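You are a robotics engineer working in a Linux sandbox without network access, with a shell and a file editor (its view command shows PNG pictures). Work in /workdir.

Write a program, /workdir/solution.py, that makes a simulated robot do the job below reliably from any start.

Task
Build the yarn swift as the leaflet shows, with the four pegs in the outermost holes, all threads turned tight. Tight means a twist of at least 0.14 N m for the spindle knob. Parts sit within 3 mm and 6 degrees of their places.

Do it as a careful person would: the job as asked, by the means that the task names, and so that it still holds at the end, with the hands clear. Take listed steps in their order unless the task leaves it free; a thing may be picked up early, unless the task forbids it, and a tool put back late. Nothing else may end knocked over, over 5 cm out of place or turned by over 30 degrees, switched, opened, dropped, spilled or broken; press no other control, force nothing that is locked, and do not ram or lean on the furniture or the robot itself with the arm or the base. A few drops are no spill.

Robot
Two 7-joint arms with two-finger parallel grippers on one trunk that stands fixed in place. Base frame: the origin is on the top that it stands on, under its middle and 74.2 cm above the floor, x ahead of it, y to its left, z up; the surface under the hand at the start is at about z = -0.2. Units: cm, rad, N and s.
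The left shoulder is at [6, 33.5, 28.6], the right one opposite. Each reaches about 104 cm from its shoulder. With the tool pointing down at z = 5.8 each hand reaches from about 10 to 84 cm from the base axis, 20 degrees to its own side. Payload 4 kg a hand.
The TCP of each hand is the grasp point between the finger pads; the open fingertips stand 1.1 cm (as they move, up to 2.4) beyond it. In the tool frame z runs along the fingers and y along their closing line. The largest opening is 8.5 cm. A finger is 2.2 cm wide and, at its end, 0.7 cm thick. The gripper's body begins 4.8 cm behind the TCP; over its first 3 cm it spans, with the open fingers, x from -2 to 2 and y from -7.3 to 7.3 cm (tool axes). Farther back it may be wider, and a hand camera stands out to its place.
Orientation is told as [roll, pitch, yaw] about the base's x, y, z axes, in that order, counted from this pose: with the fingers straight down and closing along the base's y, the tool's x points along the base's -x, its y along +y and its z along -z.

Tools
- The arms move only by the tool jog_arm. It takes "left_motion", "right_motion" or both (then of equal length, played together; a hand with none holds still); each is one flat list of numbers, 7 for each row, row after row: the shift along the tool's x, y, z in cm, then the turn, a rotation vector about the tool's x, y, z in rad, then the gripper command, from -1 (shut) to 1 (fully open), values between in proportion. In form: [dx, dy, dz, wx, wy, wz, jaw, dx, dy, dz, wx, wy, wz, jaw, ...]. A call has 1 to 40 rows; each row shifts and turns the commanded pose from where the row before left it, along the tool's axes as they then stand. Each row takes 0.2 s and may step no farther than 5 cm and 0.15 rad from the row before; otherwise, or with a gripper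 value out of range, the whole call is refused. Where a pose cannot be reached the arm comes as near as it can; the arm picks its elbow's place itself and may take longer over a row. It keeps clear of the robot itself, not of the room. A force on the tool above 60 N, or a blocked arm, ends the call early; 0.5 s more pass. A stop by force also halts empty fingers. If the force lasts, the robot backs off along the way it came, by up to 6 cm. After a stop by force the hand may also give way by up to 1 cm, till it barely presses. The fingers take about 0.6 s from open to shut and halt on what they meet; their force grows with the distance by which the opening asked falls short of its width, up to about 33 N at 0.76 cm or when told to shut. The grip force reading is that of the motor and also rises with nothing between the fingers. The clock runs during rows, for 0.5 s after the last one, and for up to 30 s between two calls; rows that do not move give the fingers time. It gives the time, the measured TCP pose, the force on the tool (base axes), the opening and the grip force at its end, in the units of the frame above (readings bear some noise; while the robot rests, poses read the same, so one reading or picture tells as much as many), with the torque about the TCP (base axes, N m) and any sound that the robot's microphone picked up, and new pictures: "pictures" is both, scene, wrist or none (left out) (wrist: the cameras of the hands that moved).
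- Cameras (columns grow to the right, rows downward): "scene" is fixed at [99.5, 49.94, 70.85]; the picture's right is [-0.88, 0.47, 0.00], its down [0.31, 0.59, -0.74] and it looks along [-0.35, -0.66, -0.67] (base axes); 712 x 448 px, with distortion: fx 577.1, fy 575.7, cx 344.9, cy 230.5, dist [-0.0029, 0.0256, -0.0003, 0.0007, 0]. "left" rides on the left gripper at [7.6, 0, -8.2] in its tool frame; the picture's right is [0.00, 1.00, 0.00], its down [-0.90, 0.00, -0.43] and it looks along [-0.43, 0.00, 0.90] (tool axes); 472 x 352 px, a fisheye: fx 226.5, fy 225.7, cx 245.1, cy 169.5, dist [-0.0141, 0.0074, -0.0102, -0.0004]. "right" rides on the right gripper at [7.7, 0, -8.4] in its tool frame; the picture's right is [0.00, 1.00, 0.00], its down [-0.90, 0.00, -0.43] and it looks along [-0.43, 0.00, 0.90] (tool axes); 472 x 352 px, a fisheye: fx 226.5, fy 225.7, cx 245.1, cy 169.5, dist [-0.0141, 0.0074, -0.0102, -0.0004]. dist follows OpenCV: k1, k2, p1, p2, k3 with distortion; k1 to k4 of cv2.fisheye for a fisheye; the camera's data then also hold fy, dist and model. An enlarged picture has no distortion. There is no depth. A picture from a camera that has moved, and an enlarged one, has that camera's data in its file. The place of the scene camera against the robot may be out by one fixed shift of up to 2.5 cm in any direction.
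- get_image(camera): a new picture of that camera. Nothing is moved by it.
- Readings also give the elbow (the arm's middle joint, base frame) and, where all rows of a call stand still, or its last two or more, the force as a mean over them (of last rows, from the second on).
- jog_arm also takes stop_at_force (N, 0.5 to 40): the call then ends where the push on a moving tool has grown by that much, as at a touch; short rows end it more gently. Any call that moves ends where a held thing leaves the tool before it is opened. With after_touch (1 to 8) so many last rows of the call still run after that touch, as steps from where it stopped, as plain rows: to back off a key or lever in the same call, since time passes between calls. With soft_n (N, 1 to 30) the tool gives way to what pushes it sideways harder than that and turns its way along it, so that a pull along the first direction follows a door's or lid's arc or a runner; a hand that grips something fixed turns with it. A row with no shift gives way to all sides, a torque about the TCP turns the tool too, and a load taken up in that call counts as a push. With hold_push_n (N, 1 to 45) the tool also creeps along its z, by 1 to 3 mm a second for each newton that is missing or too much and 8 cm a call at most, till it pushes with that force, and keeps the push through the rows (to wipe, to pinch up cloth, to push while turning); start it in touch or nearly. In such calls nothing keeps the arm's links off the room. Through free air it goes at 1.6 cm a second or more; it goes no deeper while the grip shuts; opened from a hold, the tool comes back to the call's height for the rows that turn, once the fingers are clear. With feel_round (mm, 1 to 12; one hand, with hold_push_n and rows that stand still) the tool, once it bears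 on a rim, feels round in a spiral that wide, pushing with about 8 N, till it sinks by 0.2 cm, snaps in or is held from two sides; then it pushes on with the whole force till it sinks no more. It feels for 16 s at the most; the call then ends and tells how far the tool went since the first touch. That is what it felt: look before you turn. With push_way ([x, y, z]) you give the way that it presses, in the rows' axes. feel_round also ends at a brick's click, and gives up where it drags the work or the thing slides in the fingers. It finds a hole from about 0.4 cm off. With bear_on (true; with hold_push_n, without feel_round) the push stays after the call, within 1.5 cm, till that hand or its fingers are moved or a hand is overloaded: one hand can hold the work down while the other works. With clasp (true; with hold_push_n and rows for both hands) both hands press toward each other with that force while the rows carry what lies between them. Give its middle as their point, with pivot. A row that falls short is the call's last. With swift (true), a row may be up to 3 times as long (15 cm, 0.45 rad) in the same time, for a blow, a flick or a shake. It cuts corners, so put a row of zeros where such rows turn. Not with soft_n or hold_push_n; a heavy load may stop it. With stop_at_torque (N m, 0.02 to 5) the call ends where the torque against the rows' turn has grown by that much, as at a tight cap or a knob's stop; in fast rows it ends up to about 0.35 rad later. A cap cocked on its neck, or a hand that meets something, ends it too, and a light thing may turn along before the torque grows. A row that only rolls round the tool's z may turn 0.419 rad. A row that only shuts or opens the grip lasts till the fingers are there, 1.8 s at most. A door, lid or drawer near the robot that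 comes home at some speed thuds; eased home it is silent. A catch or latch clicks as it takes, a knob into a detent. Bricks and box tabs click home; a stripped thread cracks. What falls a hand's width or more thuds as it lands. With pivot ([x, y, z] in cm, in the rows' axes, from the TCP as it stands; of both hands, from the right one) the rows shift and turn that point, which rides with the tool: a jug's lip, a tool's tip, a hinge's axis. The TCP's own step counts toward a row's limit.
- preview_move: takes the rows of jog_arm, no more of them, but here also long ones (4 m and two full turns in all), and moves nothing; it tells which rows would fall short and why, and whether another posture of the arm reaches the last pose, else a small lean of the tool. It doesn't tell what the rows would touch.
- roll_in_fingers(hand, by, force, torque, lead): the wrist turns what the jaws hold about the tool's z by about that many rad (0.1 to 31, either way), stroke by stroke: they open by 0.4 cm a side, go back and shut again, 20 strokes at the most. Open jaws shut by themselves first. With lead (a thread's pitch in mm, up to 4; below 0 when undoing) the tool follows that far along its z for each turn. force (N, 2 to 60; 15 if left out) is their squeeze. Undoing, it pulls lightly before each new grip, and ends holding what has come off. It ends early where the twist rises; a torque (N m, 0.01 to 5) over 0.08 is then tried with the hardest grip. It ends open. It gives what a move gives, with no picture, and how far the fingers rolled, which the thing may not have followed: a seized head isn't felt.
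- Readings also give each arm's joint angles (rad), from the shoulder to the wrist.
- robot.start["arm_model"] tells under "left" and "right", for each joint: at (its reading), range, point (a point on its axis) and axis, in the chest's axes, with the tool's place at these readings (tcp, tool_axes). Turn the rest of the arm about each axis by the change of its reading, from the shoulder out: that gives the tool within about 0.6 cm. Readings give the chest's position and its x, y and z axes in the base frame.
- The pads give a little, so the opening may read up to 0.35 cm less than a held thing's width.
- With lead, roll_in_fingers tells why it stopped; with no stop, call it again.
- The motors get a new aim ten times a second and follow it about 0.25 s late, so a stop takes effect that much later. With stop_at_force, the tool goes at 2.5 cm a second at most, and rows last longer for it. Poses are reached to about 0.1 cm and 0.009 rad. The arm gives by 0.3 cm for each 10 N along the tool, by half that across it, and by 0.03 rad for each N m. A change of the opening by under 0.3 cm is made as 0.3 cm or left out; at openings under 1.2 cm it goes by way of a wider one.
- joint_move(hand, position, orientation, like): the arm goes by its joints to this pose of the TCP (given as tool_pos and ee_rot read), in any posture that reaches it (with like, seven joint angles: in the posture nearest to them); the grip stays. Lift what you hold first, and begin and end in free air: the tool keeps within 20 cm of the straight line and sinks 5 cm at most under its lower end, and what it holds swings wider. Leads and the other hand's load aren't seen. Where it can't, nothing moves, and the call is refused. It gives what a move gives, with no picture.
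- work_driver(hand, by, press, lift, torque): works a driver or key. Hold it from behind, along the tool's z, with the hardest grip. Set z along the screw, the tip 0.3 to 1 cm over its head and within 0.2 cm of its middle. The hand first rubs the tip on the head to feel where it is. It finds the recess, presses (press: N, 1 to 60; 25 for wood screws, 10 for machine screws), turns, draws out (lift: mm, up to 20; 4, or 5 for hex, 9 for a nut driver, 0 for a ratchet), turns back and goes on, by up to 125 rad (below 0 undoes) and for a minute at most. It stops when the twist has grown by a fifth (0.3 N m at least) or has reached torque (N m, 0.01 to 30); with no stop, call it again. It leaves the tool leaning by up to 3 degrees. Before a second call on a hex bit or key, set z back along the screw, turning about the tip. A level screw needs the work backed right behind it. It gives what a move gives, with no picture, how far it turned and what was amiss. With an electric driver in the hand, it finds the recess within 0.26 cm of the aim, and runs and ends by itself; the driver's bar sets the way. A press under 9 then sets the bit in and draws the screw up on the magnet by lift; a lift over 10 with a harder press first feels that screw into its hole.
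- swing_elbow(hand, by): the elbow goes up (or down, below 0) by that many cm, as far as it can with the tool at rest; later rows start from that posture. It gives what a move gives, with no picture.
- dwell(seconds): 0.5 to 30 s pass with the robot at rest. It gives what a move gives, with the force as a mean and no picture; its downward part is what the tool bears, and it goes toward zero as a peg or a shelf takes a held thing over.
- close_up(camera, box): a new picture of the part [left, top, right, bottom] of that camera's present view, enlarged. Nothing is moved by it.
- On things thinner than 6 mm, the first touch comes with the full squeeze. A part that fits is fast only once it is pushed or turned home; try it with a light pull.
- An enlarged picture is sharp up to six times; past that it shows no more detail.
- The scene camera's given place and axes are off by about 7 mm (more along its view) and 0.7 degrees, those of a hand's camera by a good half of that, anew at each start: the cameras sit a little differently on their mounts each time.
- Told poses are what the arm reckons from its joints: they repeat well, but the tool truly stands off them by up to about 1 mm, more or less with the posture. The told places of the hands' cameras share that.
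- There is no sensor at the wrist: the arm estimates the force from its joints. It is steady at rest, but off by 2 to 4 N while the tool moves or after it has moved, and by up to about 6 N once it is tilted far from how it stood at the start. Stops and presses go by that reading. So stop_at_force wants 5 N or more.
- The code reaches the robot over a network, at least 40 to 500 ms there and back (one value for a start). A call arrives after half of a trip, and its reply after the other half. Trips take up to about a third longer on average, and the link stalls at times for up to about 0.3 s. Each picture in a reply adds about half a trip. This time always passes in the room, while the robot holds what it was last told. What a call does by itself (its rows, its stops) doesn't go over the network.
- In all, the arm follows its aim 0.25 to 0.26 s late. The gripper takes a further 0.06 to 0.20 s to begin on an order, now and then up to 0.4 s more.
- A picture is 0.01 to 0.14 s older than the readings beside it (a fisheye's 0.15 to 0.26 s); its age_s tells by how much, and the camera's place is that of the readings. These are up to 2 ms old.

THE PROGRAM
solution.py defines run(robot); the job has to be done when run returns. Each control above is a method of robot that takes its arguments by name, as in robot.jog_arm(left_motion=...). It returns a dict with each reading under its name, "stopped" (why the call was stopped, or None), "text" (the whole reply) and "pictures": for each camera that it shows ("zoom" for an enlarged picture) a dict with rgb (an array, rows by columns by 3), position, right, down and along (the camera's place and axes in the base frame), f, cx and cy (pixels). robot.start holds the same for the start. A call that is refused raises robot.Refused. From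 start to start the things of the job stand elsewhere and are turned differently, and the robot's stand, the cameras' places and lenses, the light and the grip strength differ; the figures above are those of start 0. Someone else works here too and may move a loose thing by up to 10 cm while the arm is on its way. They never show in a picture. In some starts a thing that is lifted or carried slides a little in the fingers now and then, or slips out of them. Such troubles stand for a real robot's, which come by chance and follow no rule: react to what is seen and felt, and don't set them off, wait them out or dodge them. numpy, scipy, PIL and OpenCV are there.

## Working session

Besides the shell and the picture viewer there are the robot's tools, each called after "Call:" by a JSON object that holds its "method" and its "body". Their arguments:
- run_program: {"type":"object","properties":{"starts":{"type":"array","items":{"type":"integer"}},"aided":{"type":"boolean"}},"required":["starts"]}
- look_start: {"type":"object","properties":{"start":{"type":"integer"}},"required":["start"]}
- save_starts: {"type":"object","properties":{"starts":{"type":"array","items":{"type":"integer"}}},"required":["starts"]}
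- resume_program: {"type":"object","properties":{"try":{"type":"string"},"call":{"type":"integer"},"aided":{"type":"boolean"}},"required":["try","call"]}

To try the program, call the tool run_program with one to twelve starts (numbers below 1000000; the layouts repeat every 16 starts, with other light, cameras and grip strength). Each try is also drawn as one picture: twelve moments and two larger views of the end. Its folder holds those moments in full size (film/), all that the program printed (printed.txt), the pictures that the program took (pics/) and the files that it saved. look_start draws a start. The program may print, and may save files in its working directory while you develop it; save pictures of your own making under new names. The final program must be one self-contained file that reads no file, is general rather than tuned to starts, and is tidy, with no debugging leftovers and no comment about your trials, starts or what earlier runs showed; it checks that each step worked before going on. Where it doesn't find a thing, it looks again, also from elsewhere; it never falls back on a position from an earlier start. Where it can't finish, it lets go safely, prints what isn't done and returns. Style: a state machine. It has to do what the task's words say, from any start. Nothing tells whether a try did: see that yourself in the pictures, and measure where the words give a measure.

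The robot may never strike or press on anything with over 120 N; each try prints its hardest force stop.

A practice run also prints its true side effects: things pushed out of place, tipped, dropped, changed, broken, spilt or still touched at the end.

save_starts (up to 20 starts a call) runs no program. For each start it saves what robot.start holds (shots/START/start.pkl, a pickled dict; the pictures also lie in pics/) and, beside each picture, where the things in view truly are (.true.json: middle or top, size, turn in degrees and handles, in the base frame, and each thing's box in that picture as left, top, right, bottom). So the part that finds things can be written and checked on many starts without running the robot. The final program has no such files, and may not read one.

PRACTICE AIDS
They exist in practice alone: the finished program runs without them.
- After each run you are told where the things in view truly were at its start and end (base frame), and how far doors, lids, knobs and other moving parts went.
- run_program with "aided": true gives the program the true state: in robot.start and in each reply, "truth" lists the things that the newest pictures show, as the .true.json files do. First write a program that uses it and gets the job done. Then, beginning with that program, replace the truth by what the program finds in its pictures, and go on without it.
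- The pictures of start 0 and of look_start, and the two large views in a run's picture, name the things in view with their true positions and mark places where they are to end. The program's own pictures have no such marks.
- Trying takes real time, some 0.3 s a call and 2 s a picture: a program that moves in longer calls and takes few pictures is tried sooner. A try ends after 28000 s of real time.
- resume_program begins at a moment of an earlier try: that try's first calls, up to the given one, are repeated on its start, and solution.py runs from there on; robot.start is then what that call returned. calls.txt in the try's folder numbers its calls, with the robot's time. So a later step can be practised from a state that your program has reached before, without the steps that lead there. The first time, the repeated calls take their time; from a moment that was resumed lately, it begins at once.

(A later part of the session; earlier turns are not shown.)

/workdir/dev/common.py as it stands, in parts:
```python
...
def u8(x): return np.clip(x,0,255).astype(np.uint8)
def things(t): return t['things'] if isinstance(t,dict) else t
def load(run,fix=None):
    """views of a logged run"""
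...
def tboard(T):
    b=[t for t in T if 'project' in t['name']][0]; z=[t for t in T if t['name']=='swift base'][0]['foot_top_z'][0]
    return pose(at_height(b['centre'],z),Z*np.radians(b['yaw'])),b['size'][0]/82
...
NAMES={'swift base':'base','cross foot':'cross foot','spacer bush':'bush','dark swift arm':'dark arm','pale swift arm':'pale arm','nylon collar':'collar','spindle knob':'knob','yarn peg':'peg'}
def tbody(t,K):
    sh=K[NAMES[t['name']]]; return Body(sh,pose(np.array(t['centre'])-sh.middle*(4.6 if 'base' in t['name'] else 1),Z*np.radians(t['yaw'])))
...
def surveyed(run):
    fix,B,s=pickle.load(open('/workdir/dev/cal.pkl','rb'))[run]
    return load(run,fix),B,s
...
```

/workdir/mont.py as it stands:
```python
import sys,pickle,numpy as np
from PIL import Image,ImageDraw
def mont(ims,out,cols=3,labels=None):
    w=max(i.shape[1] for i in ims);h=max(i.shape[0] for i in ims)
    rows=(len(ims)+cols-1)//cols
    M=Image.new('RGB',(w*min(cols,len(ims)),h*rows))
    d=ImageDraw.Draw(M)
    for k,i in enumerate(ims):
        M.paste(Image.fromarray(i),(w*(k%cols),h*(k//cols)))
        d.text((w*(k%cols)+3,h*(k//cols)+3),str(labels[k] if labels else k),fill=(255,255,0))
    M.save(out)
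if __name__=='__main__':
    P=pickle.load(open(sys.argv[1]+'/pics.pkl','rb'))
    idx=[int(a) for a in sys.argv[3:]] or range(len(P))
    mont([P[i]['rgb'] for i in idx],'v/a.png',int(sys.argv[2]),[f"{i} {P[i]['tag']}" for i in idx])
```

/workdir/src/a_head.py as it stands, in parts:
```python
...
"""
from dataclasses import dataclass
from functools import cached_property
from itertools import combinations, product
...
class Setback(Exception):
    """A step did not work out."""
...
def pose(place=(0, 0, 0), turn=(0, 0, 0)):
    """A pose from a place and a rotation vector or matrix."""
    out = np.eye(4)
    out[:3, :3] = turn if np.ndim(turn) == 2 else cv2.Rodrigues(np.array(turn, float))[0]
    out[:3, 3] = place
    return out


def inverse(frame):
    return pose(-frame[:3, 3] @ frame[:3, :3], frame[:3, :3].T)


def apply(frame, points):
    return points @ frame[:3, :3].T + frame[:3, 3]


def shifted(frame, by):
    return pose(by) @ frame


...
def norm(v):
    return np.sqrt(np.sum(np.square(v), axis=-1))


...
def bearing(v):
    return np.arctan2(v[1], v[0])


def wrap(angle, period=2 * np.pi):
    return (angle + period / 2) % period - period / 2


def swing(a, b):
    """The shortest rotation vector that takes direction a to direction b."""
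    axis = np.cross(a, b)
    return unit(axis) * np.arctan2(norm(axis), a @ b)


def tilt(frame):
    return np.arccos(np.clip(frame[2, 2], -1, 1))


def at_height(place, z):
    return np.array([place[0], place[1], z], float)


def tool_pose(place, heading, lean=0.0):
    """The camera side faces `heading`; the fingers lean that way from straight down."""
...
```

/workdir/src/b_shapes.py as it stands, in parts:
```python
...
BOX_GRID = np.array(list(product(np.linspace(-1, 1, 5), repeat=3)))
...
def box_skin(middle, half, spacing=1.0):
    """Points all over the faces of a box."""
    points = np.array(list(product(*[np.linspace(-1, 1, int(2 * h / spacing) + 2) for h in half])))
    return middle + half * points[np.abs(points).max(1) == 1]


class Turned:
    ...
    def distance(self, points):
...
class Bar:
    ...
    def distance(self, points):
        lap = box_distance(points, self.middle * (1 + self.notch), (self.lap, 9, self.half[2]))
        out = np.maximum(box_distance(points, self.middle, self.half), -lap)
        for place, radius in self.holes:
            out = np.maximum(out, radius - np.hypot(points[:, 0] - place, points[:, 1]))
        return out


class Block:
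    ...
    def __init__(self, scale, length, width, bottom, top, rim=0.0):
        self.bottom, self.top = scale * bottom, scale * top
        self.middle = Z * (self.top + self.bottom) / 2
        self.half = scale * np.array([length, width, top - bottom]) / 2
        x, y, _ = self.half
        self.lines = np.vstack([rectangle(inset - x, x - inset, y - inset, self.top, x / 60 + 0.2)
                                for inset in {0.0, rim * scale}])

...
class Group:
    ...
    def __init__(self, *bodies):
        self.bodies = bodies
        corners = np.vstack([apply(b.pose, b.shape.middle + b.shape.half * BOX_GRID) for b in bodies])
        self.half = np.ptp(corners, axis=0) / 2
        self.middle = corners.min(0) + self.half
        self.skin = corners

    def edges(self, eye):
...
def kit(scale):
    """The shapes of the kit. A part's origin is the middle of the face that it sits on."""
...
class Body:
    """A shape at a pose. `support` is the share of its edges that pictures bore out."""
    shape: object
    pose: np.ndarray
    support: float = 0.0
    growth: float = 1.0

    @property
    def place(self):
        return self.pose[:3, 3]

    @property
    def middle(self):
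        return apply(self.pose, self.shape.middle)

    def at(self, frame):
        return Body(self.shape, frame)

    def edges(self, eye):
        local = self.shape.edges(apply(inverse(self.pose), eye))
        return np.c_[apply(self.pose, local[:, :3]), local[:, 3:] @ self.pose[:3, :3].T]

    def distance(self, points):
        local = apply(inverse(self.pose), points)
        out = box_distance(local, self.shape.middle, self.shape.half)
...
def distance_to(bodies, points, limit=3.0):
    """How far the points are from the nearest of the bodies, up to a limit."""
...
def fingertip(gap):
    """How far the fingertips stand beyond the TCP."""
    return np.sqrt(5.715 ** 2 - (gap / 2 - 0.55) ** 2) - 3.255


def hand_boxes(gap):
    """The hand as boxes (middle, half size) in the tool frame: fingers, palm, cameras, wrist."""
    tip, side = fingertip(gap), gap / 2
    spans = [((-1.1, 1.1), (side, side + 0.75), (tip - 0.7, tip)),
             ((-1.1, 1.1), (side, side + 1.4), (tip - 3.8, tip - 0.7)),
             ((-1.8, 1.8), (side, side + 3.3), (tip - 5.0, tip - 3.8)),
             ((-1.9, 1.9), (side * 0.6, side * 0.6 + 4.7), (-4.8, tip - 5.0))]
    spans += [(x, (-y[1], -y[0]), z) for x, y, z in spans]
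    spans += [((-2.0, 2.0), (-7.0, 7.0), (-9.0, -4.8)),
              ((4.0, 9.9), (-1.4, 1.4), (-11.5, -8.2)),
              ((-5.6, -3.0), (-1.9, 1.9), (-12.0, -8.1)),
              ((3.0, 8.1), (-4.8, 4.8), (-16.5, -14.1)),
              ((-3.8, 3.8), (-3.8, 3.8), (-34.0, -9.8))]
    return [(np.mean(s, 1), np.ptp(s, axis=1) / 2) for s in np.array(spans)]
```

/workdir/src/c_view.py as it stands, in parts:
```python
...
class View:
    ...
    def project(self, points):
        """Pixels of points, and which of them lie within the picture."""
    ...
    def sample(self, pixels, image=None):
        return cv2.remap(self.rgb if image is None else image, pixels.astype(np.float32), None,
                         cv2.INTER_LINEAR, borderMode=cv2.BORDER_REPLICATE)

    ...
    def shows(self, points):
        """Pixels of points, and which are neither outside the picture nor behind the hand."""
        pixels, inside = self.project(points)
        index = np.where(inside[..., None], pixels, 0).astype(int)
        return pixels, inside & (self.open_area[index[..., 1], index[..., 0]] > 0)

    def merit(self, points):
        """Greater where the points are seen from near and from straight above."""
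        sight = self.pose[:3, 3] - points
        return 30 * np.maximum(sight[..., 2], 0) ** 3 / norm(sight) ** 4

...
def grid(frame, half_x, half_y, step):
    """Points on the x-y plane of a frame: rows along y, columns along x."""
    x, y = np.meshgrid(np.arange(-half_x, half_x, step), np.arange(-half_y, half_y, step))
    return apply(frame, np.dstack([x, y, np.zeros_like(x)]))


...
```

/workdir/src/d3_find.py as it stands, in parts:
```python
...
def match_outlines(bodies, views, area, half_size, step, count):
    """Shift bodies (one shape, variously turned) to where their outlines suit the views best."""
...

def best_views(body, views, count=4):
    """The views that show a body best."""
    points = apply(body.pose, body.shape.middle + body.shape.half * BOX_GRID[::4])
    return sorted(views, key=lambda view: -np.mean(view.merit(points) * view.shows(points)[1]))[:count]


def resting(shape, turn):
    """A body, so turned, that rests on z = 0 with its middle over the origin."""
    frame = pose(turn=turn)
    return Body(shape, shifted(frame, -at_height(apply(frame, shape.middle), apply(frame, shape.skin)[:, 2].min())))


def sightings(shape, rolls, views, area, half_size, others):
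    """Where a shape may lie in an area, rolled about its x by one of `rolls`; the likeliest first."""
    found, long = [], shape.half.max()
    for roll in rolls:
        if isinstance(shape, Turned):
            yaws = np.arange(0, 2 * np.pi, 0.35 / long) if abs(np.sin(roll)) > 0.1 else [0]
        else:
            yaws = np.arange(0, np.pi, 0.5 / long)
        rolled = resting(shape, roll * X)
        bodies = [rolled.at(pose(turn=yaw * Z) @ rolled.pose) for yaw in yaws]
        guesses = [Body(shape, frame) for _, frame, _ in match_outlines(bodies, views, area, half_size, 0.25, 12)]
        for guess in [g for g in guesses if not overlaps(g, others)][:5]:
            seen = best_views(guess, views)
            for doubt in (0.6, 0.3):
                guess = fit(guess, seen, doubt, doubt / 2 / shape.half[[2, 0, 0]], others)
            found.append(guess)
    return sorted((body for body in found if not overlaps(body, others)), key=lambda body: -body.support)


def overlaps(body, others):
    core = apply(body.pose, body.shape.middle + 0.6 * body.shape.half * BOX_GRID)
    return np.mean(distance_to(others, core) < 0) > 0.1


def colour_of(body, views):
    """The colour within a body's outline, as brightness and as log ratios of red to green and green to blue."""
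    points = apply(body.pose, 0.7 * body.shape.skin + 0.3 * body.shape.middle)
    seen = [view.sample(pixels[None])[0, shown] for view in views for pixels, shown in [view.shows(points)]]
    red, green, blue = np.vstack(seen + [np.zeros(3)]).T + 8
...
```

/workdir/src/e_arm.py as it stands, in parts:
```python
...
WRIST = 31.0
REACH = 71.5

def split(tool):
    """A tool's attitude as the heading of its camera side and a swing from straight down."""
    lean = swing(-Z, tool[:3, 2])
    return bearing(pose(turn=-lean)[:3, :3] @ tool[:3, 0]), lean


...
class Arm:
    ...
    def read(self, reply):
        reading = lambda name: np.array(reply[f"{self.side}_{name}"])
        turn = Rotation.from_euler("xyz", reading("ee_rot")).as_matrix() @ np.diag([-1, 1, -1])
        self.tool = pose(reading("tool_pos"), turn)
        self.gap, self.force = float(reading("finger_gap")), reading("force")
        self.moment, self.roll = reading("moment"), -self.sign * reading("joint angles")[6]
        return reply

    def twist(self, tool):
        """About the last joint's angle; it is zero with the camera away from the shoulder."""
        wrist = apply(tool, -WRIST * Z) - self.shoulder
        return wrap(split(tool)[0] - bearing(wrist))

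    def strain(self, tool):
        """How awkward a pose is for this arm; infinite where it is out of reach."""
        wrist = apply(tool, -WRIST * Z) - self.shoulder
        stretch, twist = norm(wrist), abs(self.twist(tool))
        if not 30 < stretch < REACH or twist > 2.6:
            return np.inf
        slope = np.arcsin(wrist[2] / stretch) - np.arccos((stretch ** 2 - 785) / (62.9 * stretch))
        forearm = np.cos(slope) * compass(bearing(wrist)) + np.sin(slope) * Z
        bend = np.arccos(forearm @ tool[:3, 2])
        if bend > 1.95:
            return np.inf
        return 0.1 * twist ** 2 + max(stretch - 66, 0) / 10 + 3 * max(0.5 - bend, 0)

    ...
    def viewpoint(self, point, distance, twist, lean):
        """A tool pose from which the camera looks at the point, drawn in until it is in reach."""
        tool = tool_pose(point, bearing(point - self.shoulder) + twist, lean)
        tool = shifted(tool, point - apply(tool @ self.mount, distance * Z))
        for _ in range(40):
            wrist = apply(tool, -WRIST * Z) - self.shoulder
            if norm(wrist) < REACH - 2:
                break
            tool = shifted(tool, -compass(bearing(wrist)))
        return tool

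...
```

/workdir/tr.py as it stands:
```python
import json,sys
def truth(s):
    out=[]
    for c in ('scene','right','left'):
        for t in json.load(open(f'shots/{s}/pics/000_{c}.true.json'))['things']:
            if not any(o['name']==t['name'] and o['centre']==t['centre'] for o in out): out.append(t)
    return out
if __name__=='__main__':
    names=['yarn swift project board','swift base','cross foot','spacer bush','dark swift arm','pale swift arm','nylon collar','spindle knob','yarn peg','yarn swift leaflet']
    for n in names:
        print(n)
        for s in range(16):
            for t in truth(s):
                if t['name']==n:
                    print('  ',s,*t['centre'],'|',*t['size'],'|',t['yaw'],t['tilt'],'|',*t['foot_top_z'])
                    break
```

```bash
cd /workdir && python3 - <<'E'
s=open('src/d3_find.py').read()
s=s[:s.index("def best_views")]
s+='''def best_views(body, views, count=4):
    """The views that show a body best."""
    points = apply(body.pose, body.shape.middle + body.shape.half * BOX_GRID[::4])
    return sorted(views, key=lambda view: -np.mean(view.merit(points) * view.shows(points)[1]))[:count]


def resting(shape, turn):
    """A body, so turned, that rests on z = 0 with its middle over the origin."""
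    frame = pose(turn=turn)
    return Body(shape, shifted(frame, -at_height(apply(frame, shape.middle), apply(frame, shape.skin)[:, 2].min())))


def overlaps(body, others):
    core = apply(body.pose, 0.6 * body.shape.skin + 0.4 * body.shape.middle)
    return np.mean(distance_to(others, core) < 0) > 0.1


# Bounds of brightness and of the log ratios of red to green and of green to blue.
RED_WOOD = (60, 0.17, 0.0), (215, 0.8, 0.8)
DARK_WOOD = (15, 0.04, -0.04), (175, 0.5, 0.4)
COLOURS = {
    "base": RED_WOOD, "cross foot": RED_WOOD, "dark arm": DARK_WOOD, "bush": DARK_WOOD,
    "pale arm": ((125, -0.05, 0.06), (270, 0.3, 0.55)),
    "collar": ((135, -0.1, -0.1), (270, 0.12, 0.14)),
    "knob": ((50, -0.07, -0.08), (270, 0.45, 1.2)),
    "peg": ((35, 0.25, 0.15), (190, 0.8, 0.9)),
}


def colour_match(kind, body, views):
    """From 0.5 to 1, by how much within the body's outline has the colour of its kind."""
    points = apply(body.pose, 0.7 * body.shape.skin + 0.3 * body.shape.middle)
    seen = [view.sample(pixels[None])[0, shown] for view in views for pixels, shown in [view.shows(points)]]
    red, green, blue = np.vstack(seen + [np.zeros(3)]).T + 8
    colours = np.c_[(red + green + blue) / 3, np.log(red / green), np.log(green / blue)]
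    low, high = COLOURS[kind]
    return 0.5 + 0.5 * np.mean(np.all((colours > low) & (colours < high), axis=1))


def measure(kind, body, views, others, doubts, tilt_doubt=0.08):
    """Fit a part, trusting the last result more each round. Its support also counts the colour."""
    half = body.shape.half
    turn = np.array((1, 1, 0) if isinstance(body.shape, Turned) else (1, 2 / half[0], 4 / half[0]))
    for doubt in doubts:
        body = fit(body, views, doubt, tilt_doubt * turn, others)
    body.support *= colour_match(kind, body, views)
    return body


def sightings(kind, shape, rolls, views, area, half_size, others, count):
    """Where a part may lie in an area, rolled about its x by one of `rolls`; the likeliest first."""
    found, long = [], shape.half.max()
    for roll in rolls:
        level = abs(np.sin(roll)) < 0.1
        yaws = [0] if level and isinstance(shape, Turned) else np.arange(0, (2 - level) * np.pi, 0.45 / long)
        rolled = resting(shape, roll * X)
        bodies = [rolled.at(pose(turn=yaw * Z) @ rolled.pose) for yaw in yaws]
        guesses = [Body(shape, frame, score)
                   for _, frame, score in match_outlines(bodies, views, area, half_size, 0.25, 10 * count)]
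        guesses = [guess for guess in guesses if not overlaps(guess, others)]
        guesses.sort(key=lambda guess: -guess.support * colour_match(kind, guess, best_views(guess, views, 2)))
        found += [measure(kind, guess, best_views(guess, views), others, (0.6, 0.3)) for guess in guesses[:count]]
    return sorted((body for body in found if not overlaps(body, others)), key=lambda body: -body.support)


'''
open('src/d3_find.py','w').write(s)
s=open('src/b_shapes.py').read()
s=s.replace('''        self.skin = corners
''','''        self.skin = np.vstack([apply(body.pose, body.shape.skin) for body in bodies])
''')
s=s.replace('''        x, y, _ = self.half
        self.lines''','''        self.skin = self.middle + self.half * BOX_GRID
        x, y, _ = self.half
        self.lines''')
s=s.replace('''        corners = np.vstack([apply(b.pose, b.shape.middle + b.shape.half * BOX_GRID) for b in bodies])
        self.half = np.ptp(corners, axis=0) / 2
        self.middle = corners.min(0) + self.half
        self.skin = np.vstack([apply(body.pose, body.shape.skin) for body in bodies])
''','''        self.skin = np.vstack([body.skin for body in bodies])
        self.half = np.ptp(self.skin, axis=0) / 2
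        self.middle = self.skin.min(0) + self.half
''')
s=s.replace('''    def at(self, frame):''','''    @property
    def skin(self):
        return apply(self.pose, self.shape.skin)

    def solids(self):
        if not isinstance(self.shape, Group):
            return [self]
        return [solid for body in self.shape.bodies for solid in body.at(self.pose @ body.pose).solids()]

    def at(self, frame):''')
s+='''@lru_cache(maxsize=None)
def hand_skin(gap):
    """Points all over the fingers, and all over the rest of the hand."""
    boxes = hand_boxes(gap)
    return (np.vstack([box_skin(*box, 1.2) for box in boxes[:4]]),
            np.vstack([box_skin(*box, 2.0) for box in boxes[4:]]))


'''
s=s.replace('''    spans += [(x, (-y[1], -y[0]), z) for x, y, z in spans]
''','''    spans = [(x, both, z) for x, y, z in spans for both in (y, (-y[1], -y[0]))]
''')
open('src/b_shapes.py','w').write(s)
s=open('src/a_head.py').read()
s=s.replace("from functools import cached_property","from functools import cached_property, lru_cache")
s=s.replace("from dataclasses import dataclass","from collections import Counter\nfrom dataclasses import dataclass")
open('src/a_head.py','w').write(s)
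E
cat > src/f_bench.py <<'E'
# ---------------------------------------------------------------- the bench

# The leaflet: height of each part's seat on the spindle (at scale 1) and its turn against the base.
STACK = {"cross foot": (0.0, np.pi / 2), "bush": (2.0, 0), "dark arm": (4.8, np.pi / 4),
         "pale arm": (4.8, 3 * np.pi / 4), "collar": (6.8, 0), "knob": (8.0, 0)}
PEGS = ("peg 1", "peg 2", "peg 3", "peg 4")
ARMS = ("dark arm", "pale arm")


def kind_of(name):
    return "peg" if name in PEGS else name


class Relief:
    """Heights of all that is on the board. Slopes round it stand for the leaflet and other things."""

    CELL = 0.2
    CORNER = np.array([-80, -50])

    def __init__(self, board, bodies):
        self.frame, self.widened = inverse(board.pose), {}
        x, y = np.meshgrid(*[np.arange(low, -low, self.CELL, dtype=np.float32) for low in self.CORNER])
        behind = np.sign(self.frame[1, 3]) * y - board.shape.half[1] - 2.5
        beyond = np.abs(x) - board.shape.half[0] - 6
        self.heights = np.maximum(np.clip(2.3 * behind, -0.9, 28), np.clip(beyond, -0.9, 14)).astype(np.float32)
        skins = [apply(self.frame, solid.skin) for body in bodies for solid in body.solids()]
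        for skin in sorted(skins, key=lambda points: points[:, 2].max()):
            cv2.fillConvexPoly(self.heights, cv2.convexHull(self.cells(skin)), skin[:, 2].max())

    def cells(self, points):
        cells = np.round((points[:, :2] - self.CORNER) / self.CELL).astype(np.int32)
        return np.clip(cells, 0, np.int32(self.heights.shape[::-1]) - 1)

    def lift(self, points, beside, above):
        """How far the points must rise to be that far beside or above everything."""
        if beside not in self.widened:
            size = 2 * round(beside / self.CELL) + 1
            self.widened[beside] = cv2.dilate(self.heights, cv2.getStructuringElement(cv2.MORPH_ELLIPSE, (size, size)))
        points = apply(self.frame, points)
        cols, rows = self.cells(points).T
        return np.max(self.widened[beside][rows, cols] + above - points[:, 2])


class Bench:
    """What is known of the board and the parts. `fitted` names those that are built in."""

    def __init__(self, board, scale):
        self.board, self.scale, self.kit = board, scale, kit(scale)
        self.parts, self.fitted = {}, ["base"]

    def without(self, *names):
        return [self.board] + [body for name, body in self.parts.items() if name not in names]

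    def relief(self, *names):
        return Relief(self.board, self.without(*names))

    def rack_places(self):
        return [self.board.pose @ pose(self.scale * np.array([37.25, y, 2])) for y in (10.5, 3.5, -3.5, -10.5)]

    def seats(self, name):
        """The poses in which a part may be fitted."""
        if name in PEGS:
            holes = [self.parts[arm].pose @ pose(self.scale * np.array([x, 0, 2])) for arm in ARMS for x in (18, -18)]
            taken = [self.parts[peg].place for peg in PEGS if peg in self.fitted and peg != name]
            return [hole for hole in holes if all(norm(hole[:3, 3] - place) > 8 for place in taken)]
        if name == "pale arm":
            return [self.parts["dark arm"].pose @ pose(turn=np.pi / 2 * Z)]
        height, turn = STACK[name]
        return [self.parts["base"].pose @ pose(self.scale * height * Z, turn * Z)]

    def lay_bys(self, name):
        """Poses on free felt between the arms: first upright, then lying in various directions."""
        shape, relief = self.parts[name].shape, self.relief(name)
        spots = grid(self.board.pose, *(self.board.shape.half[:2] - 7), 2).reshape(-1, 3)
        spots = spots[np.argsort(norm(spots - at_height((self.board.place[0] - 4, 0), spots[0, 2])))][:150]
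        yaws = np.arange(0, 2 * np.pi, np.pi / 4) + bearing(self.board.pose[:3, 0])
        if isinstance(shape, Bar):
            attitudes = [(0, yaw) for yaw in yaws[:4]]
        else:
            attitudes = [(0, 0)] * (name not in PEGS) + [(np.pi / 2, yaw) for yaw in yaws]
        for roll, yaw in attitudes:
            body = resting(shape, pose(turn=yaw * Z)[:3, :3] @ pose(turn=roll * X)[:3, :3])
            skin = body.skin
            for room in (5.0, 3.0):
                free = next((spot for spot in spots if relief.lift(skin + spot, room, 0) < 0.1), None)
                if free is not None:
                    yield shifted(body.pose, free)


# ---------------------------------------------------------------- planning

LEANS = (0.0, 0.15, 0.35, 0.55, 0.8, -0.3, -0.55, -0.8)
BEST_LEAN = {"collar": 0.15, "knob": 0.0, "peg": 0.15}


@dataclass
class Plan:
    """How to bring a part to a pose. `grip` is the tool's pose in the frame of the part."""
    cost: float
    arm: Arm
    grip: np.ndarray
    opening: float
    goal: np.ndarray
    final: bool


def grip_width(shape):
    if isinstance(shape, Bar):
        return 2 * shape.half[1]
    return 2 * (shape.radius - shape.distance(np.array([shape.radius * X + shape.top / 2 * Z]))[0])


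def grips(name, shape, final):
    """Tool poses in a part's frame, with their costs; for each lean from deep to shallow."""
    leans = (0.0,) if final and name == "knob" else LEANS
    offsets = (3.65, 6.0, 9.0) if isinstance(shape, Bar) else (0.0,)
    for lean, offset in product(leans, offsets):
        pinch = tool_pose((-offset, 0, shape.top / 2), 0, lean)
        cost = 1.5 * abs(lean - BEST_LEAN.get(kind_of(name), 0.35)) + 0.5 * (offset - offsets[0])
        yield [(cost + 1.5 * (0.8 - depth), pinch @ pose((depth - fingertip(grip_width(shape))) * Z))
               for depth in np.arange(0.8, -0.15, -0.15)]


def symmetries(name, shape):
    """The turns that leave a part as it was."""
    spins = [pose(turn=2 * np.pi * k * Z) for k in np.linspace(0, 1, 2 if isinstance(shape, Bar) else 24, False)]
    if name in ("bush", "collar"):
        spins += [pose(shape.top * Z, np.pi * X) @ spin for spin in spins]
    return spins


def crowding(relief, tool, width):
    """The cost of having the hand at a pose, and the opening that there is room for."""
    fingers, _ = hand_skin(width)
    if relief.lift(apply(tool, fingers), 0.2, 0.24) < 0:
        for cost, play, beside in ((0.0, 1.6, 1.0), (0.4, 1.6, 0.4), (1.5, 0.7, 0.2)):
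            fingers, rest = (apply(tool, points) for points in hand_skin(width + play))
            if relief.lift(fingers, beside, 0.24) < 0 and relief.lift(rest, 1.2, 0.9) < 0:
                return cost, width + play
    return np.inf, None


def best_stance(arm, frames, grip, relief, width):
    """Of a part's like poses, the one that suits a grip best: cost, that pose's number, opening."""
    best = np.inf, None, None
    for number, frame in enumerate(frames):
        tool = frame @ grip
        if tool[2, 2] < -0.5:
            cost = arm.strain(tool) + 2 * abs(tool[2, 1]) + 0.5 * (1 + tool[2, 2])
            if cost < best[0]:
                extra, opening = crowding(relief, tool, width)
                if cost + extra < best[0]:
                    best = cost + extra, number, opening
    return best


def plan_move(arms, relief, name, body, goals, final):
    """The best way to bring a part to one of the goals in one grip, or None."""
    turns, width, plans = symmetries(name, body.shape), grip_width(body.shape), []
    starts, ends = [body.pose @ turn for turn in turns], [goal @ turn for goal in goals for turn in turns]
    for arm, depths in product(arms, grips(name, body.shape, final)):
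        for cost, grip in depths:
            if any(plan.cost < cost for plan in plans):
                break
            pick_cost, pick, opening = best_stance(arm, starts, grip, relief, width)
            put_cost, put, _ = best_stance(arm, ends * (pick is not None), grip, relief, width)
            if put is not None:
                plans.append(Plan(cost + pick_cost + put_cost, arm, turns[pick] @ grip, opening,
                                  ends[put] @ inverse(turns[pick]), final))
                break
    return min(plans, key=lambda plan: plan.cost, default=None)


def plan_for(arms, bench, name):
    """A plan to fit a part or, where one grip won't do, to lay it down better."""
    body, relief, seats = bench.parts[name], bench.relief(name), bench.seats(name)
    plan = plan_move(arms, relief, name, body, seats, True)
    if plan:
        return plan
    upright = []
    for lay_by in bench.lay_bys(name):
        upright += [lay_by] * int(tilt(lay_by) < 0.1)
        plan = plan_move(arms, relief, name, body, [lay_by], False)
        if plan and (plan_move(arms, relief, name, body.at(lay_by), seats, True) or
                     tilt(lay_by) > 0.1 and plan_move(arms, relief, name, body.at(lay_by), upright, False)):
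            return plan
    raise Setback(f"the {name} can't be gripped where it is")


E
cat > dev/t15.py <<'E'
exec(open('dev/common.py').read())
class Fake: pass
for st in map(int,sys.argv[1:]):
    r=Fake(); r.start=pickle.load(open(f'shots/{st}/start.pkl','rb'))
    arms=Arm(r,'left'),Arm(r,'right')
    T=truth(st); B,s=tboard(T); b=Bench(Body(kit(s)['board'],B),s)
    for t in T:
        if t['name'] in NAMES and 'peg' not in t['name']:
            n=NAMES[t['name']]; body=tbody(t,b.kit)
            if n=='base': body=body.at(pose(at_height(t['centre'],B[2,3]),Z*np.radians(t['yaw'])))
            elif t['tilt']>5:
                R=pose(turn=B[:3,0]*np.radians(t['tilt']))[:3,:3]@(body.pose[:3,:3] if 'foot' in n else B[:3,:3])
                body=body.at(pose(t['centre'],R)@pose(-body.shape.middle))
            b.parts[n]=body
    for n,f in zip(PEGS,b.rack_places()): b.parts[n]=Body(b.kit['peg'],f)
    out=[];t0=time.time()
    for n in list(STACK)+list(PEGS):
        for k in range(4):
            try: p=plan_for(arms,b,n)
            except Setback as e: out.append(str(e)); b.parts[n]=b.parts[n].at(b.seats(n)[0]); break
            lean=np.arctan2(p.grip[2,0],abs(p.grip[2,2]))
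            out.append(f"{n.split()[-1] if 'arm' not in n else n[:4]}{'' if p.final else '*'}:{p.arm.side[0]} l{lean:.2f} c{p.cost:.1f} t{p.arm.twist(b.parts[n].pose@p.grip):.1f}>{p.arm.twist(p.goal@p.grip):.1f}")
            b.parts[n]=b.parts[n].at(p.goal)
            if p.final: break
        b.fitted.append(n)
    print(st,round(time.time()-t0),' | '.join(out))
E
python3 dev/t15.py $(seq 0 15)
```

```text
0 1 the cross foot can't be gripped where it is | bush:l l0.55 c1.0 t0.5>-0.9 | dark:l l0.15 c0.8 t-0.8>-0.2 | pale:r l0.15 c3.8 t1.7>0.3 | collar:r l0.00 c1.1 t-0.1>-0.0 | knob:r l0.00 c0.0 t-0.0>-0.0 | 1:r l0.15 c0.0 t-0.1>-0.1 | 2:l l0.15 c0.0 t-0.0>-0.0 | 3:l l0.15 c0.0 t-0.0>0.1 | 4:l l0.15 c0.0 t-0.1>0.1
1 1 foot:r l0.15 c1.4 t1.4>-0.9 | bush:r l0.15 c0.8 t-0.2>0.8 | dark:l l0.15 c0.9 t-0.9>-0.5 | pale:l l0.00 c1.3 t-0.7>1.2 | collar:l l0.00 c1.1 t0.1>0.1 | knob*:r l0.55 c2.3 t-0.4>1.1 | knob:l l0.00 c0.2 t-0.1>0.1 | 1:l l0.15 c0.1 t0.8>0.1 | 2:l l0.15 c0.0 t-0.1>0.1 | 3:l l0.15 c0.0 t-0.1>-0.1 | 4:l l0.15 c0.2 t-0.3>-0.1
2 1 foot:r l0.15 c4.3 t1.6>-1.0 | bush:l l0.55 c1.4 t0.8>-2.0 | dark:l l0.00 c2.7 t2.1>-0.7 | pale:l l0.00 c1.3 t-0.8>1.0 | collar:l l-0.30 c4.0 t-2.0>-0.1 | knob:l l0.00 c0.4 t0.1>-0.1 | 1:l l0.15 c0.0 t-0.3>-0.1 | 2:l l0.15 c0.0 t0.0>-0.1 | 3:l l0.15 c0.0 t0.1>-0.1 | 4:l l0.15 c0.1 t-0.5>0.0
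3 1 foot:r l0.35 c1.9 t1.5>-1.0 | bush:l l0.55 c1.7 t0.9>-0.5 | dark:l l0.00 c0.9 t-0.9>-0.7 | pale:l l0.00 c1.3 t-0.9>1.0 | collar:l l0.00 c1.1 t0.1>-0.1 | knob*:r l0.00 c0.2 t0.0>-0.1 | knob:l l0.00 c0.2 t0.1>-0.1 | 1:l l0.15 c0.0 t-0.0>-0.1 | 2:l l0.15 c0.0 t0.0>-0.1 | 3:l l0.15 c0.0 t0.1>-0.1 | 4:l l0.15 c0.1 t-0.5>0.0
4 1 foot:r l0.35 c1.5 t1.6>-0.9 | bush:l l0.55 c1.2 t0.9>-1.3 | dark:l l0.00 c0.8 t-0.8>-0.5 | pale:l l0.00 c1.3 t-0.7>1.2 | collar:l l0.15 c1.3 t-0.6>0.1 | knob*:r l0.00 c0.0 t-0.0>-0.1 | knob:l l0.00 c0.0 t0.1>0.1 | 1:l l0.15 c0.1 t-1.0>0.1 | 2:l l0.15 c0.0 t-0.4>-0.1 | 3:l l0.15 c0.0 t-0.1>-0.1 | 4:l l0.15 c0.0 t-0.1>0.1
5 1 foot:r l0.35 c1.8 t1.5>-1.0 | bush:l l0.15 c1.0 t0.0>0.2 | dark:l l0.00 c0.9 t-0.9>-0.6 | pale:l l0.00 c1.3 t-0.8>1.0 | collar:l l0.15 c1.1 t-0.1>-0.1 | knob*:r l0.15 c0.9 t0.0>-0.1 | knob:l l0.00 c0.0 t0.1>-0.1 | 1:l l0.15 c0.0 t0.6>-0.0 | 2:l l0.15 c0.0 t0.0>-0.0 | 3:l l0.15 c0.0 t0.1>0.1 | 4:l l0.15 c0.0 t0.1>-0.1
6 1 foot:r l0.15 c1.5 t1.5>-0.9 | bush:l l0.15 c0.8 t0.1>0.3 | dark:l l0.15 c0.9 t-0.9>-0.5 | pale:l l0.15 c1.4 t-0.7>1.2 | collar:r l0.15 c1.5 t0.0>0.0 | knob*:r l0.00 c0.5 t0.1>-0.0 | knob:l l0.00 c0.0 t-0.1>0.1 | 1:l l0.15 c0.1 t-0.7>0.1 | 2:l l0.15 c0.0 t-0.1>0.1 | 3:l l0.15 c0.0 t-0.1>0.1 | 4:l l0.15 c0.3 t-0.1>-0.1
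7 1 the cross foot can't be gripped where it is | bush:l l0.55 c1.1 t-0.8>-1.0 | dark:r l0.00 c2.7 t1.6>-1.4 | pale:r l0.00 c1.4 t1.6>0.2 | collar:r l0.00 c1.1 t0.1>-0.1 | knob:r l0.00 c0.0 t0.1>-0.1 | 1:r l0.15 c0.1 t-0.1>0.0 | 2:l l0.15 c0.0 t0.6>-0.0 | 3:l l0.15 c0.0 t-0.1>0.1 | 4:l l0.15 c0.4 t-0.1>0.1
8 1 the cross foot can't be gripped where it is | bush:l l0.15 c0.8 t-0.1>0.3 | dark:l l0.15 c1.0 t-0.8>-0.5 | pale:l l0.15 c4.4 t-1.0>1.3 | collar:r l0.15 c1.7 t0.1>0.1 | knob*:r l0.00 c0.3 t-0.1>-0.0 | knob:l l0.00 c0.2 t0.1>0.1 | 1:l l0.15 c0.1 t-0.7>0.1 | 2:l l0.15 c0.0 t-0.1>0.1 | 3:l l0.15 c0.0 t-0.1>-0.1 | 4:l l0.15 c0.3 t-0.3>-0.1
9 6 foot:l l0.80 c3.1 t-0.5>-2.2 | bush:l l0.55 c0.9 t-0.5>1.4 | dark:r l0.00 c0.9 t-1.0>-0.9 | pale:r l0.00 c1.3 t-0.9>0.8 | the collar can't be gripped where it is | knob:l l0.00 c0.0 t-0.0>-0.1 | 1:r l0.15 c0.0 t-0.0>0.0 | 2:r l0.15 c0.0 t0.0>-0.0 | 3:r l0.15 c0.0 t0.1>-0.1 | 4:r l0.15 c0.0 t-0.1>0.1
10 1 foot:r l0.15 c1.6 t-1.9>-0.8 | bush:r l0.55 c1.3 t-0.9>-1.5 | dark:r l0.00 c3.1 t1.3>-1.6 | pale:l l0.00 c1.3 t-0.7>1.2 | collar:r l0.15 c1.1 t-0.1>0.0 | knob:r l0.00 c0.5 t0.1>0.0 | 1:l l0.15 c0.0 t0.5>0.1 | 2:l l0.15 c0.0 t-0.0>0.1 | 3:l l0.15 c0.0 t-0.0>-0.1 | 4:l l0.35 c0.4 t-0.4>-0.1
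11 1 foot:r l0.00 c3.3 t1.7>2.5 | bush:r l0.55 c1.1 t1.0>0.9 | dark:l l0.00 c2.3 t-0.8>-0.3 | pale:r l0.00 c1.4 t1.5>0.1 | collar:r l0.15 c1.1 t-0.1>-0.1 | knob:r l0.00 c0.3 t0.1>-0.1 | 1:l l0.15 c0.2 t1.1>-0.0 | 2:l l0.15 c0.1 t0.7>0.1 | 3:l l0.15 c0.0 t0.1>-0.1 | 4:l l0.15 c0.2 t0.1>0.1
12 1 the cross foot can't be gripped where it is | bush:r l0.55 c1.2 t-0.6>0.6 | dark:l l0.00 c0.9 t-1.1>-0.6 | pale:l l0.00 c1.4 t-1.0>1.0 | collar:l l0.15 c1.4 t-0.1>-0.1 | knob:l l0.00 c0.6 t0.1>-0.1 | 1:l l0.15 c0.1 t-0.9>0.0 | 2:l l0.15 c0.0 t0.0>-0.0 | 3:l l0.15 c0.0 t0.1>-0.1 | 4:l l0.15 c0.0 t-0.5>0.1
13 1 foot:r l0.15 c1.5 t1.5>-0.9 | bush:l l-0.80 c2.3 t-2.4>-0.4 | dark:l l0.00 c0.8 t-0.8>-0.5 | pale:l l0.00 c1.3 t-0.8>1.1 | collar:r l0.15 c1.6 t0.8>-0.0 | knob*:r l0.00 c0.2 t0.1>-0.0 | knob:l l0.00 c0.2 t0.1>0.0 | 1:l l0.15 c0.1 t0.7>0.1 | 2:l l0.15 c0.0 t-0.1>0.1 | 3:l l0.15 c0.0 t-0.1>0.1 | 4:l l0.15 c0.1 t-0.4>-0.1
14 1 foot:r l0.00 c1.4 t-1.6>-0.6 | bush:l l0.55 c1.1 t0.1>1.4 | dark:r l0.00 c1.2 t1.6>-1.4 | pale:r l0.00 c1.4 t1.6>0.2 | collar:r l0.00 c1.2 t0.9>-0.1 | knob:r l0.00 c0.4 t-0.0>-0.1 | 1:r l0.15 c0.1 t-0.2>0.0 | 2:l l0.15 c0.0 t-0.0>0.0 | 3:l l0.15 c0.0 t-0.1>-0.1 | 4:l l0.35 c0.5 t-0.4>0.1
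15 1 foot:r l0.35 c1.5 t1.7>-0.9 | bush:r l0.55 c0.8 t-0.8>0.8 | dark:l l0.00 c1.9 t2.5>-0.4 | pale:l l0.00 c1.3 t-0.6>1.2 | collar:l l0.00 c1.1 t-0.0>0.1 | knob:l l0.00 c0.4 t0.1>0.1 | 1:l l0.15 c0.2 t-1.3>-0.0 | 2:l l0.15 c0.1 t-0.7>-0.0 | 3:l l0.15 c0.0 t-0.1>0.1 | 4:l l0.15 c0.0 t-0.1>0.2
```

```bash
cd /workdir && python3 - <<'E'
exec(open('dev/common.py').read())
for st in range(16):
    T=truth(st); B,s=tboard(T); iB=inverse(B)
    for t in T:
        if t['name'] in NAMES and 'peg' not in t['name']:
            c=apply(iB,np.array(t['centre']))
            if c[1]<-16.5*s+2.5 or t['tilt']>2 or (st==9 and 'collar' in t['name']): print(st,t['name'],t['centre'],'y beyond edge',round(-c[1]-16.5*s,1),'z',round(c[2],1),np.array(t['foot_top_z'])-B[2,3],'yaw',round(np.degrees(wrap(np.radians(t['yaw'])-bearing(B[:3,0]),np.pi))),'tilt',t['tilt'],'dist R',round(np.hypot(t['centre'][0]-6,t['centre'][1]+33.5),1))
V,B,s=surveyed('015_start24')
K=kit(s); t=[t for t in truth(8) if 'foot' in t['name']][0]
b=tbody(t,K)
ims=[]
for v in best_views(b,V,12)[:12:2]:
    q=v.project(b.middle)[0].astype(int); im=np.pad(u8(v.rgb),((80,80),(80,80),(0,0)))[q[1]:q[1]+160,q[0]:q[0]+160]; ims.append(cv2.resize(im,None,fx=2.5,fy=2.5,interpolation=cv2.INTER_CUBIC))
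mont(ims,'v/a.png',3)
E
```

```text
0 cross foot [76.2, -40.5, 1.6] y beyond edge 0.8 z 0.9 [-0.9  2.7] yaw 4 tilt 20 dist R 70.5
1 cross foot [69.9, -28.3, 1.2] y beyond edge -0.2 z 1.0 [0.  1.9] yaw -8 tilt 0 dist R 64.1
1 spindle knob [72.1, -11.0, 1.0] y beyond edge 0.8 z 0.8 [-1.2  2.7] yaw -19 tilt 30 dist R 69.8
5 spindle knob [74.4, -1.9, 1.5] y beyond edge -0.6 z 1.1 [0.  2.2] yaw 56 tilt 0 dist R 75.3
6 spindle knob [73.4, -19.0, 1.2] y beyond edge -0.3 z 1.0 [0.  2.1] yaw 35 tilt 0 dist R 68.9
7 cross foot [75.1, -31.2, 1.4] y beyond edge 0.8 z 0.8 [-0.9  2.5] yaw -9 tilt 13 dist R 69.1
8 cross foot [76.6, -3.9, 0.6] y beyond edge 1.1 z 0.5 [-1.  2.] yaw 1 tilt 20 dist R 76.6
9 nylon collar [55.9, 1.1, 1.3] y beyond edge -6.2 z 0.5 [0. 1.] yaw 0 tilt 0 dist R 60.7
11 nylon collar [72.8, -15.0, 0.7] y beyond edge -0.3 z 0.5 [0.  0.9] yaw 63 tilt 0 dist R 69.3
12 cross foot [72.8, -4.4, 1.0] y beyond edge 1.1 z 0.5 [-1.  2.] yaw 0 tilt 21 dist R 72.9
12 spacer bush [70.8, 11.7, 1.8] y beyond edge -0.6 z 1.3 [0.  2.6] yaw -53 tilt 0 dist R 79.0
13 spacer bush [75.4, -10.2, 1.0] y beyond edge 3.0 z 0.5 [-1.4  2.3] yaw 9 tilt 90 dist R 73.2
14 spindle knob [73.2, -27.7, 1.7] y beyond edge -0.2 z 1.0 [0.  2.1] yaw -56 tilt 0 dist R 67.4Traceback (most recent call last):
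  File "<stdin>", line 13, in <module>
cv2.error: OpenCV(4.12.0) /io/opencv/modules/imgproc/src/resize.cpp:4208: error: (-215:Assertion failed) !ssize.empty() in function 'resize'
```

View /workdir/v/a.png

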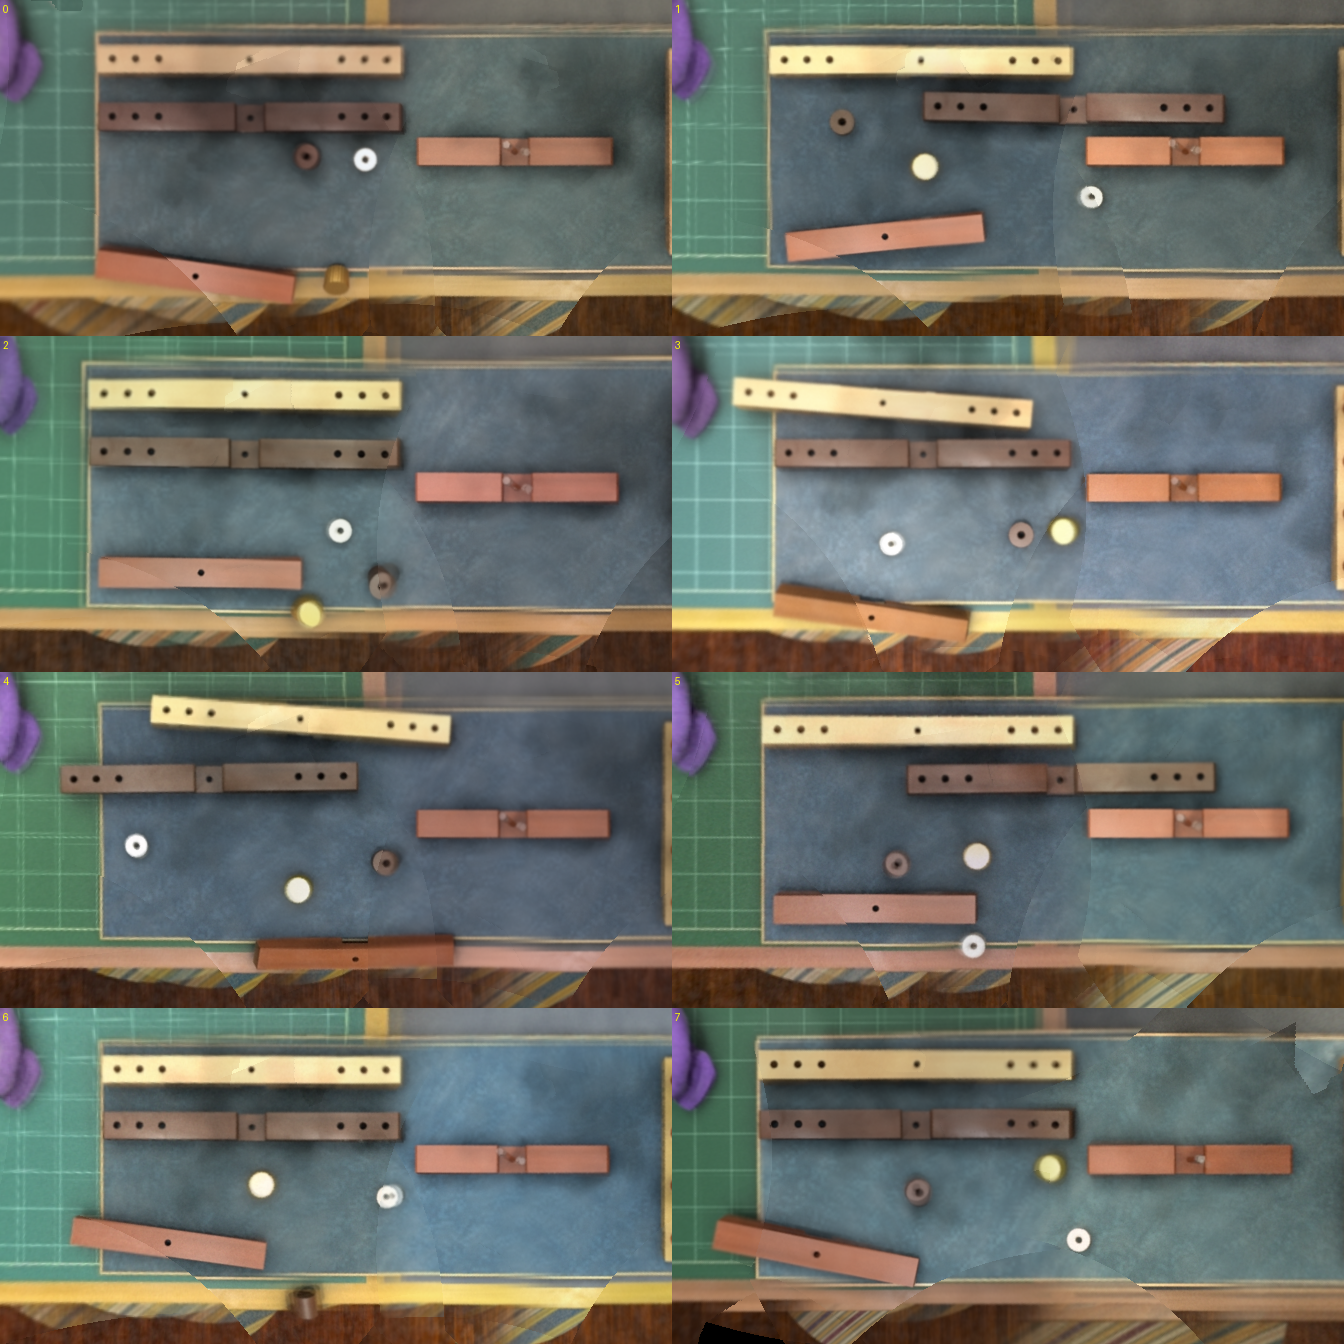

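```bash
cd /workdir && python3 - <<'E'
s=open('src/f_bench.py').read()
a=s.index("def grips(");b=s.index("def symmetries")
s=s[:a]+'''def grips(name, shape, final):
    """Tool poses in a part's frame, with their costs, in series from deep to shallow."""
    leans, shifts = ((0.0,), (0.0,)) if final and name == "knob" else (LEANS, (0.0, 0.5, -0.5))
    offsets = (0.0, 3.9, 6.0, 9.0)[final:] if isinstance(shape, Bar) else (0.0,)
    tip = fingertip(grip_width(shape))
    for lean, offset, shift in product(leans, offsets, shifts):
        pinch = tool_pose((-offset, 0, shape.top / 2), 0, lean)
        cost = 2 * abs(lean - BEST_LEAN.get(kind_of(name), 0.35)) + 0.4 * (offset - offsets[0] + abs(shift))
        yield [(cost + 3 * (0.8 - depth) ** 2, pinch @ pose((shift, 0, depth - tip)))
               for depth in np.arange(0.8, -0.35, -0.1)]


'''+s[b:]
a=s.index("def plan_for(")
s=s[:a]+'''def plan_for(arms, bench, name):
    """A plan to fit a part or, where one grip won't do, to lay it down better."""
    body, relief, seats = bench.parts[name], bench.relief(name), bench.seats(name)

    def plan(start, goals, final=False):
        return plan_move(arms, relief, name, body.at(start), goals, final)

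    direct = plan(body.pose, seats, True)
    if direct:
        return direct
    lay_bys = list(bench.lay_bys(name))
    upright = [lay_by for lay_by in lay_bys if tilt(lay_by) < 0.1]
    for lay_by in lay_bys:
        found = plan(body.pose, [lay_by])
        if found and (plan(lay_by, seats, True) or tilt(lay_by) > 0.1 and plan(lay_by, upright)):
            return found
    # A part that leans out of reach is gripped as if it stood straighter; it settles when let go.
    for share in (0.4, 0.6, 0.8, 1.0, 1.2) if tilt(body.pose) < 0.7 else ():
        turn = share * swing(body.pose[:3, 2], Z)
        slack = norm(turn) * body.shape.half[1]
        found = plan(pose(body.middle, turn) @ shifted(body.pose, -body.middle),
                     [shifted(lay_by, slack * Z) for lay_by in upright])
        if found:
            found.grip = inverse(body.pose) @ pose(body.middle, turn) @ shifted(body.pose, -body.middle) @ found.grip
            return found
    raise Setback(f"the {name} can't be gripped where it is")


'''
open('src/f_bench.py','w').write(s)
s=open('src/e_arm.py').read()
s=s.replace("REACH = 71.5","REACH = 72.3").replace("REACH - 2:","REACH - 3:")
s=s.replace('''        if not 30 < stretch < REACH or twist > 2.6:''','''        across = -self.sign * tool[1, 3]
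        if not 30 < stretch < REACH or twist > 2.6 or across > 32:''')
s=s.replace("return 0.1 * twist ** 2 + max(stretch - 66, 0) / 10 + 3 * max(0.5 - bend, 0)","return 0.1 * twist ** 2 + max(stretch - 66, 0) ** 2 / 30 + 3 * max(0.4 - bend, 0) + max(across - 15, 0) / 20")
open('src/e_arm.py','w').write(s)
E
echo
```

```text
(no output)
```

```bash
cd /workdir && python3 - <<'E'
s=open('src/f_bench.py').read()
s=s.replace('''            found.grip = inverse(body.pose) @ pose(body.middle, turn) @ shifted(body.pose, -body.middle) @ found.grip
''','')
s=s.replace('''    """How to bring a part to a pose. `grip` is the tool's pose in the frame of the part."""
    cost: float
    arm: Arm
    grip: np.ndarray
    opening: float
    goal: np.ndarray
''','''    """The tool poses at which to pick a part and to put it, in its final place or aside."""
    cost: float
    arm: Arm
    pick: np.ndarray
    put: np.ndarray
    opening: float
''')
s=s.replace('''                plans.append(Plan(cost + pick_cost + put_cost, arm, turns[pick] @ grip, opening,
                                  ends[put] @ inverse(turns[pick]), final))
''','''                cost += pick_cost + put_cost
                plans.append(Plan(cost, arm, starts[pick] @ grip, ends[put] @ grip, opening, final))
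''')
open('src/f_bench.py','w').write(s)
s=open('dev/t15.py').read()
s=s.replace("            lean=np","            p.grip=inverse(b.parts[n].pose)@p.pick; p.goal=p.put@inverse(p.grip)\n            lean=np")
s=s.replace(" c{p.cost:.1f}","{' MIS%.2f'%p.grip[2,1] if abs(p.grip[2,1])>.01 else ''} c{p.cost:.1f}")
s=s.replace("            out.append(f","            if p.cost>1.5 or not p.final: out.append(f")
open('dev/t15.py','w').write(s)
E
python3 dev/t15.py $(seq 0 15)
```

```text
0 4 foot*:r l0.37 MIS-0.27 c3.5 t-1.6>1.2 | foot:l l0.00 c2.7 t-1.1>-2.6 | pale:r l0.15 c4.8 t1.7>0.3
1 3 knob*:r l0.55 c2.2 t-0.4>-1.1
2 3 foot:r l0.15 c3.8 t1.6>-1.0 | bush:r l0.55 c1.5 t0.1>0.6 | dark:l l0.15 c2.5 t2.1>-0.7 | collar:l l0.35 c3.1 t1.2>-0.5
3 3 foot:r l0.35 c1.7 t1.5>-1.0 | knob*:r l0.00 c0.0 t0.0>-0.1
4 2 collar:l l0.15 c1.7 t-0.3>0.1 | knob*:r l0.00 c0.0 t-0.0>-0.1
5 2 foot:r l0.35 c2.0 t1.5>-1.0 | knob*:r l0.15 c1.1 t0.0>-0.1
6 2 collar:r l0.15 c2.2 t0.0>0.0 | knob:r l0.00 c1.6 t0.1>0.0
7 3 foot*:r l0.37 MIS0.13 c2.8 t1.6>-2.4 | dark:r l0.15 c2.3 t1.7>-1.5
8 4 the cross foot can't be gripped where it is | pale:l l0.15 c4.3 t-1.0>1.3 | collar:r l0.15 c2.6 t0.1>0.1 | knob*:r l0.00 c0.0 t-0.1>-0.0
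9 31 foot:l l0.80 c2.9 t-0.5>-2.2 | the collar can't be gripped where it is
10 3 dark:r l0.15 c3.3 t1.4>-1.7 | collar:r l0.15 c1.7 t-0.1>0.0
11 2 foot:r l0.00 c2.0 t1.6>2.5 | dark:l l0.15 c2.3 t-0.9>-0.3 | collar:r l0.15 c1.7 t-0.1>-0.1
12 4 the cross foot can't be gripped where it is | collar:l l0.00 c2.0 t-0.1>-0.1
13 1 bush:l l-0.80 c2.6 t-2.4>-0.4 | collar:l l0.00 c2.1 t-1.3>0.0
14 2 
15 1 
```

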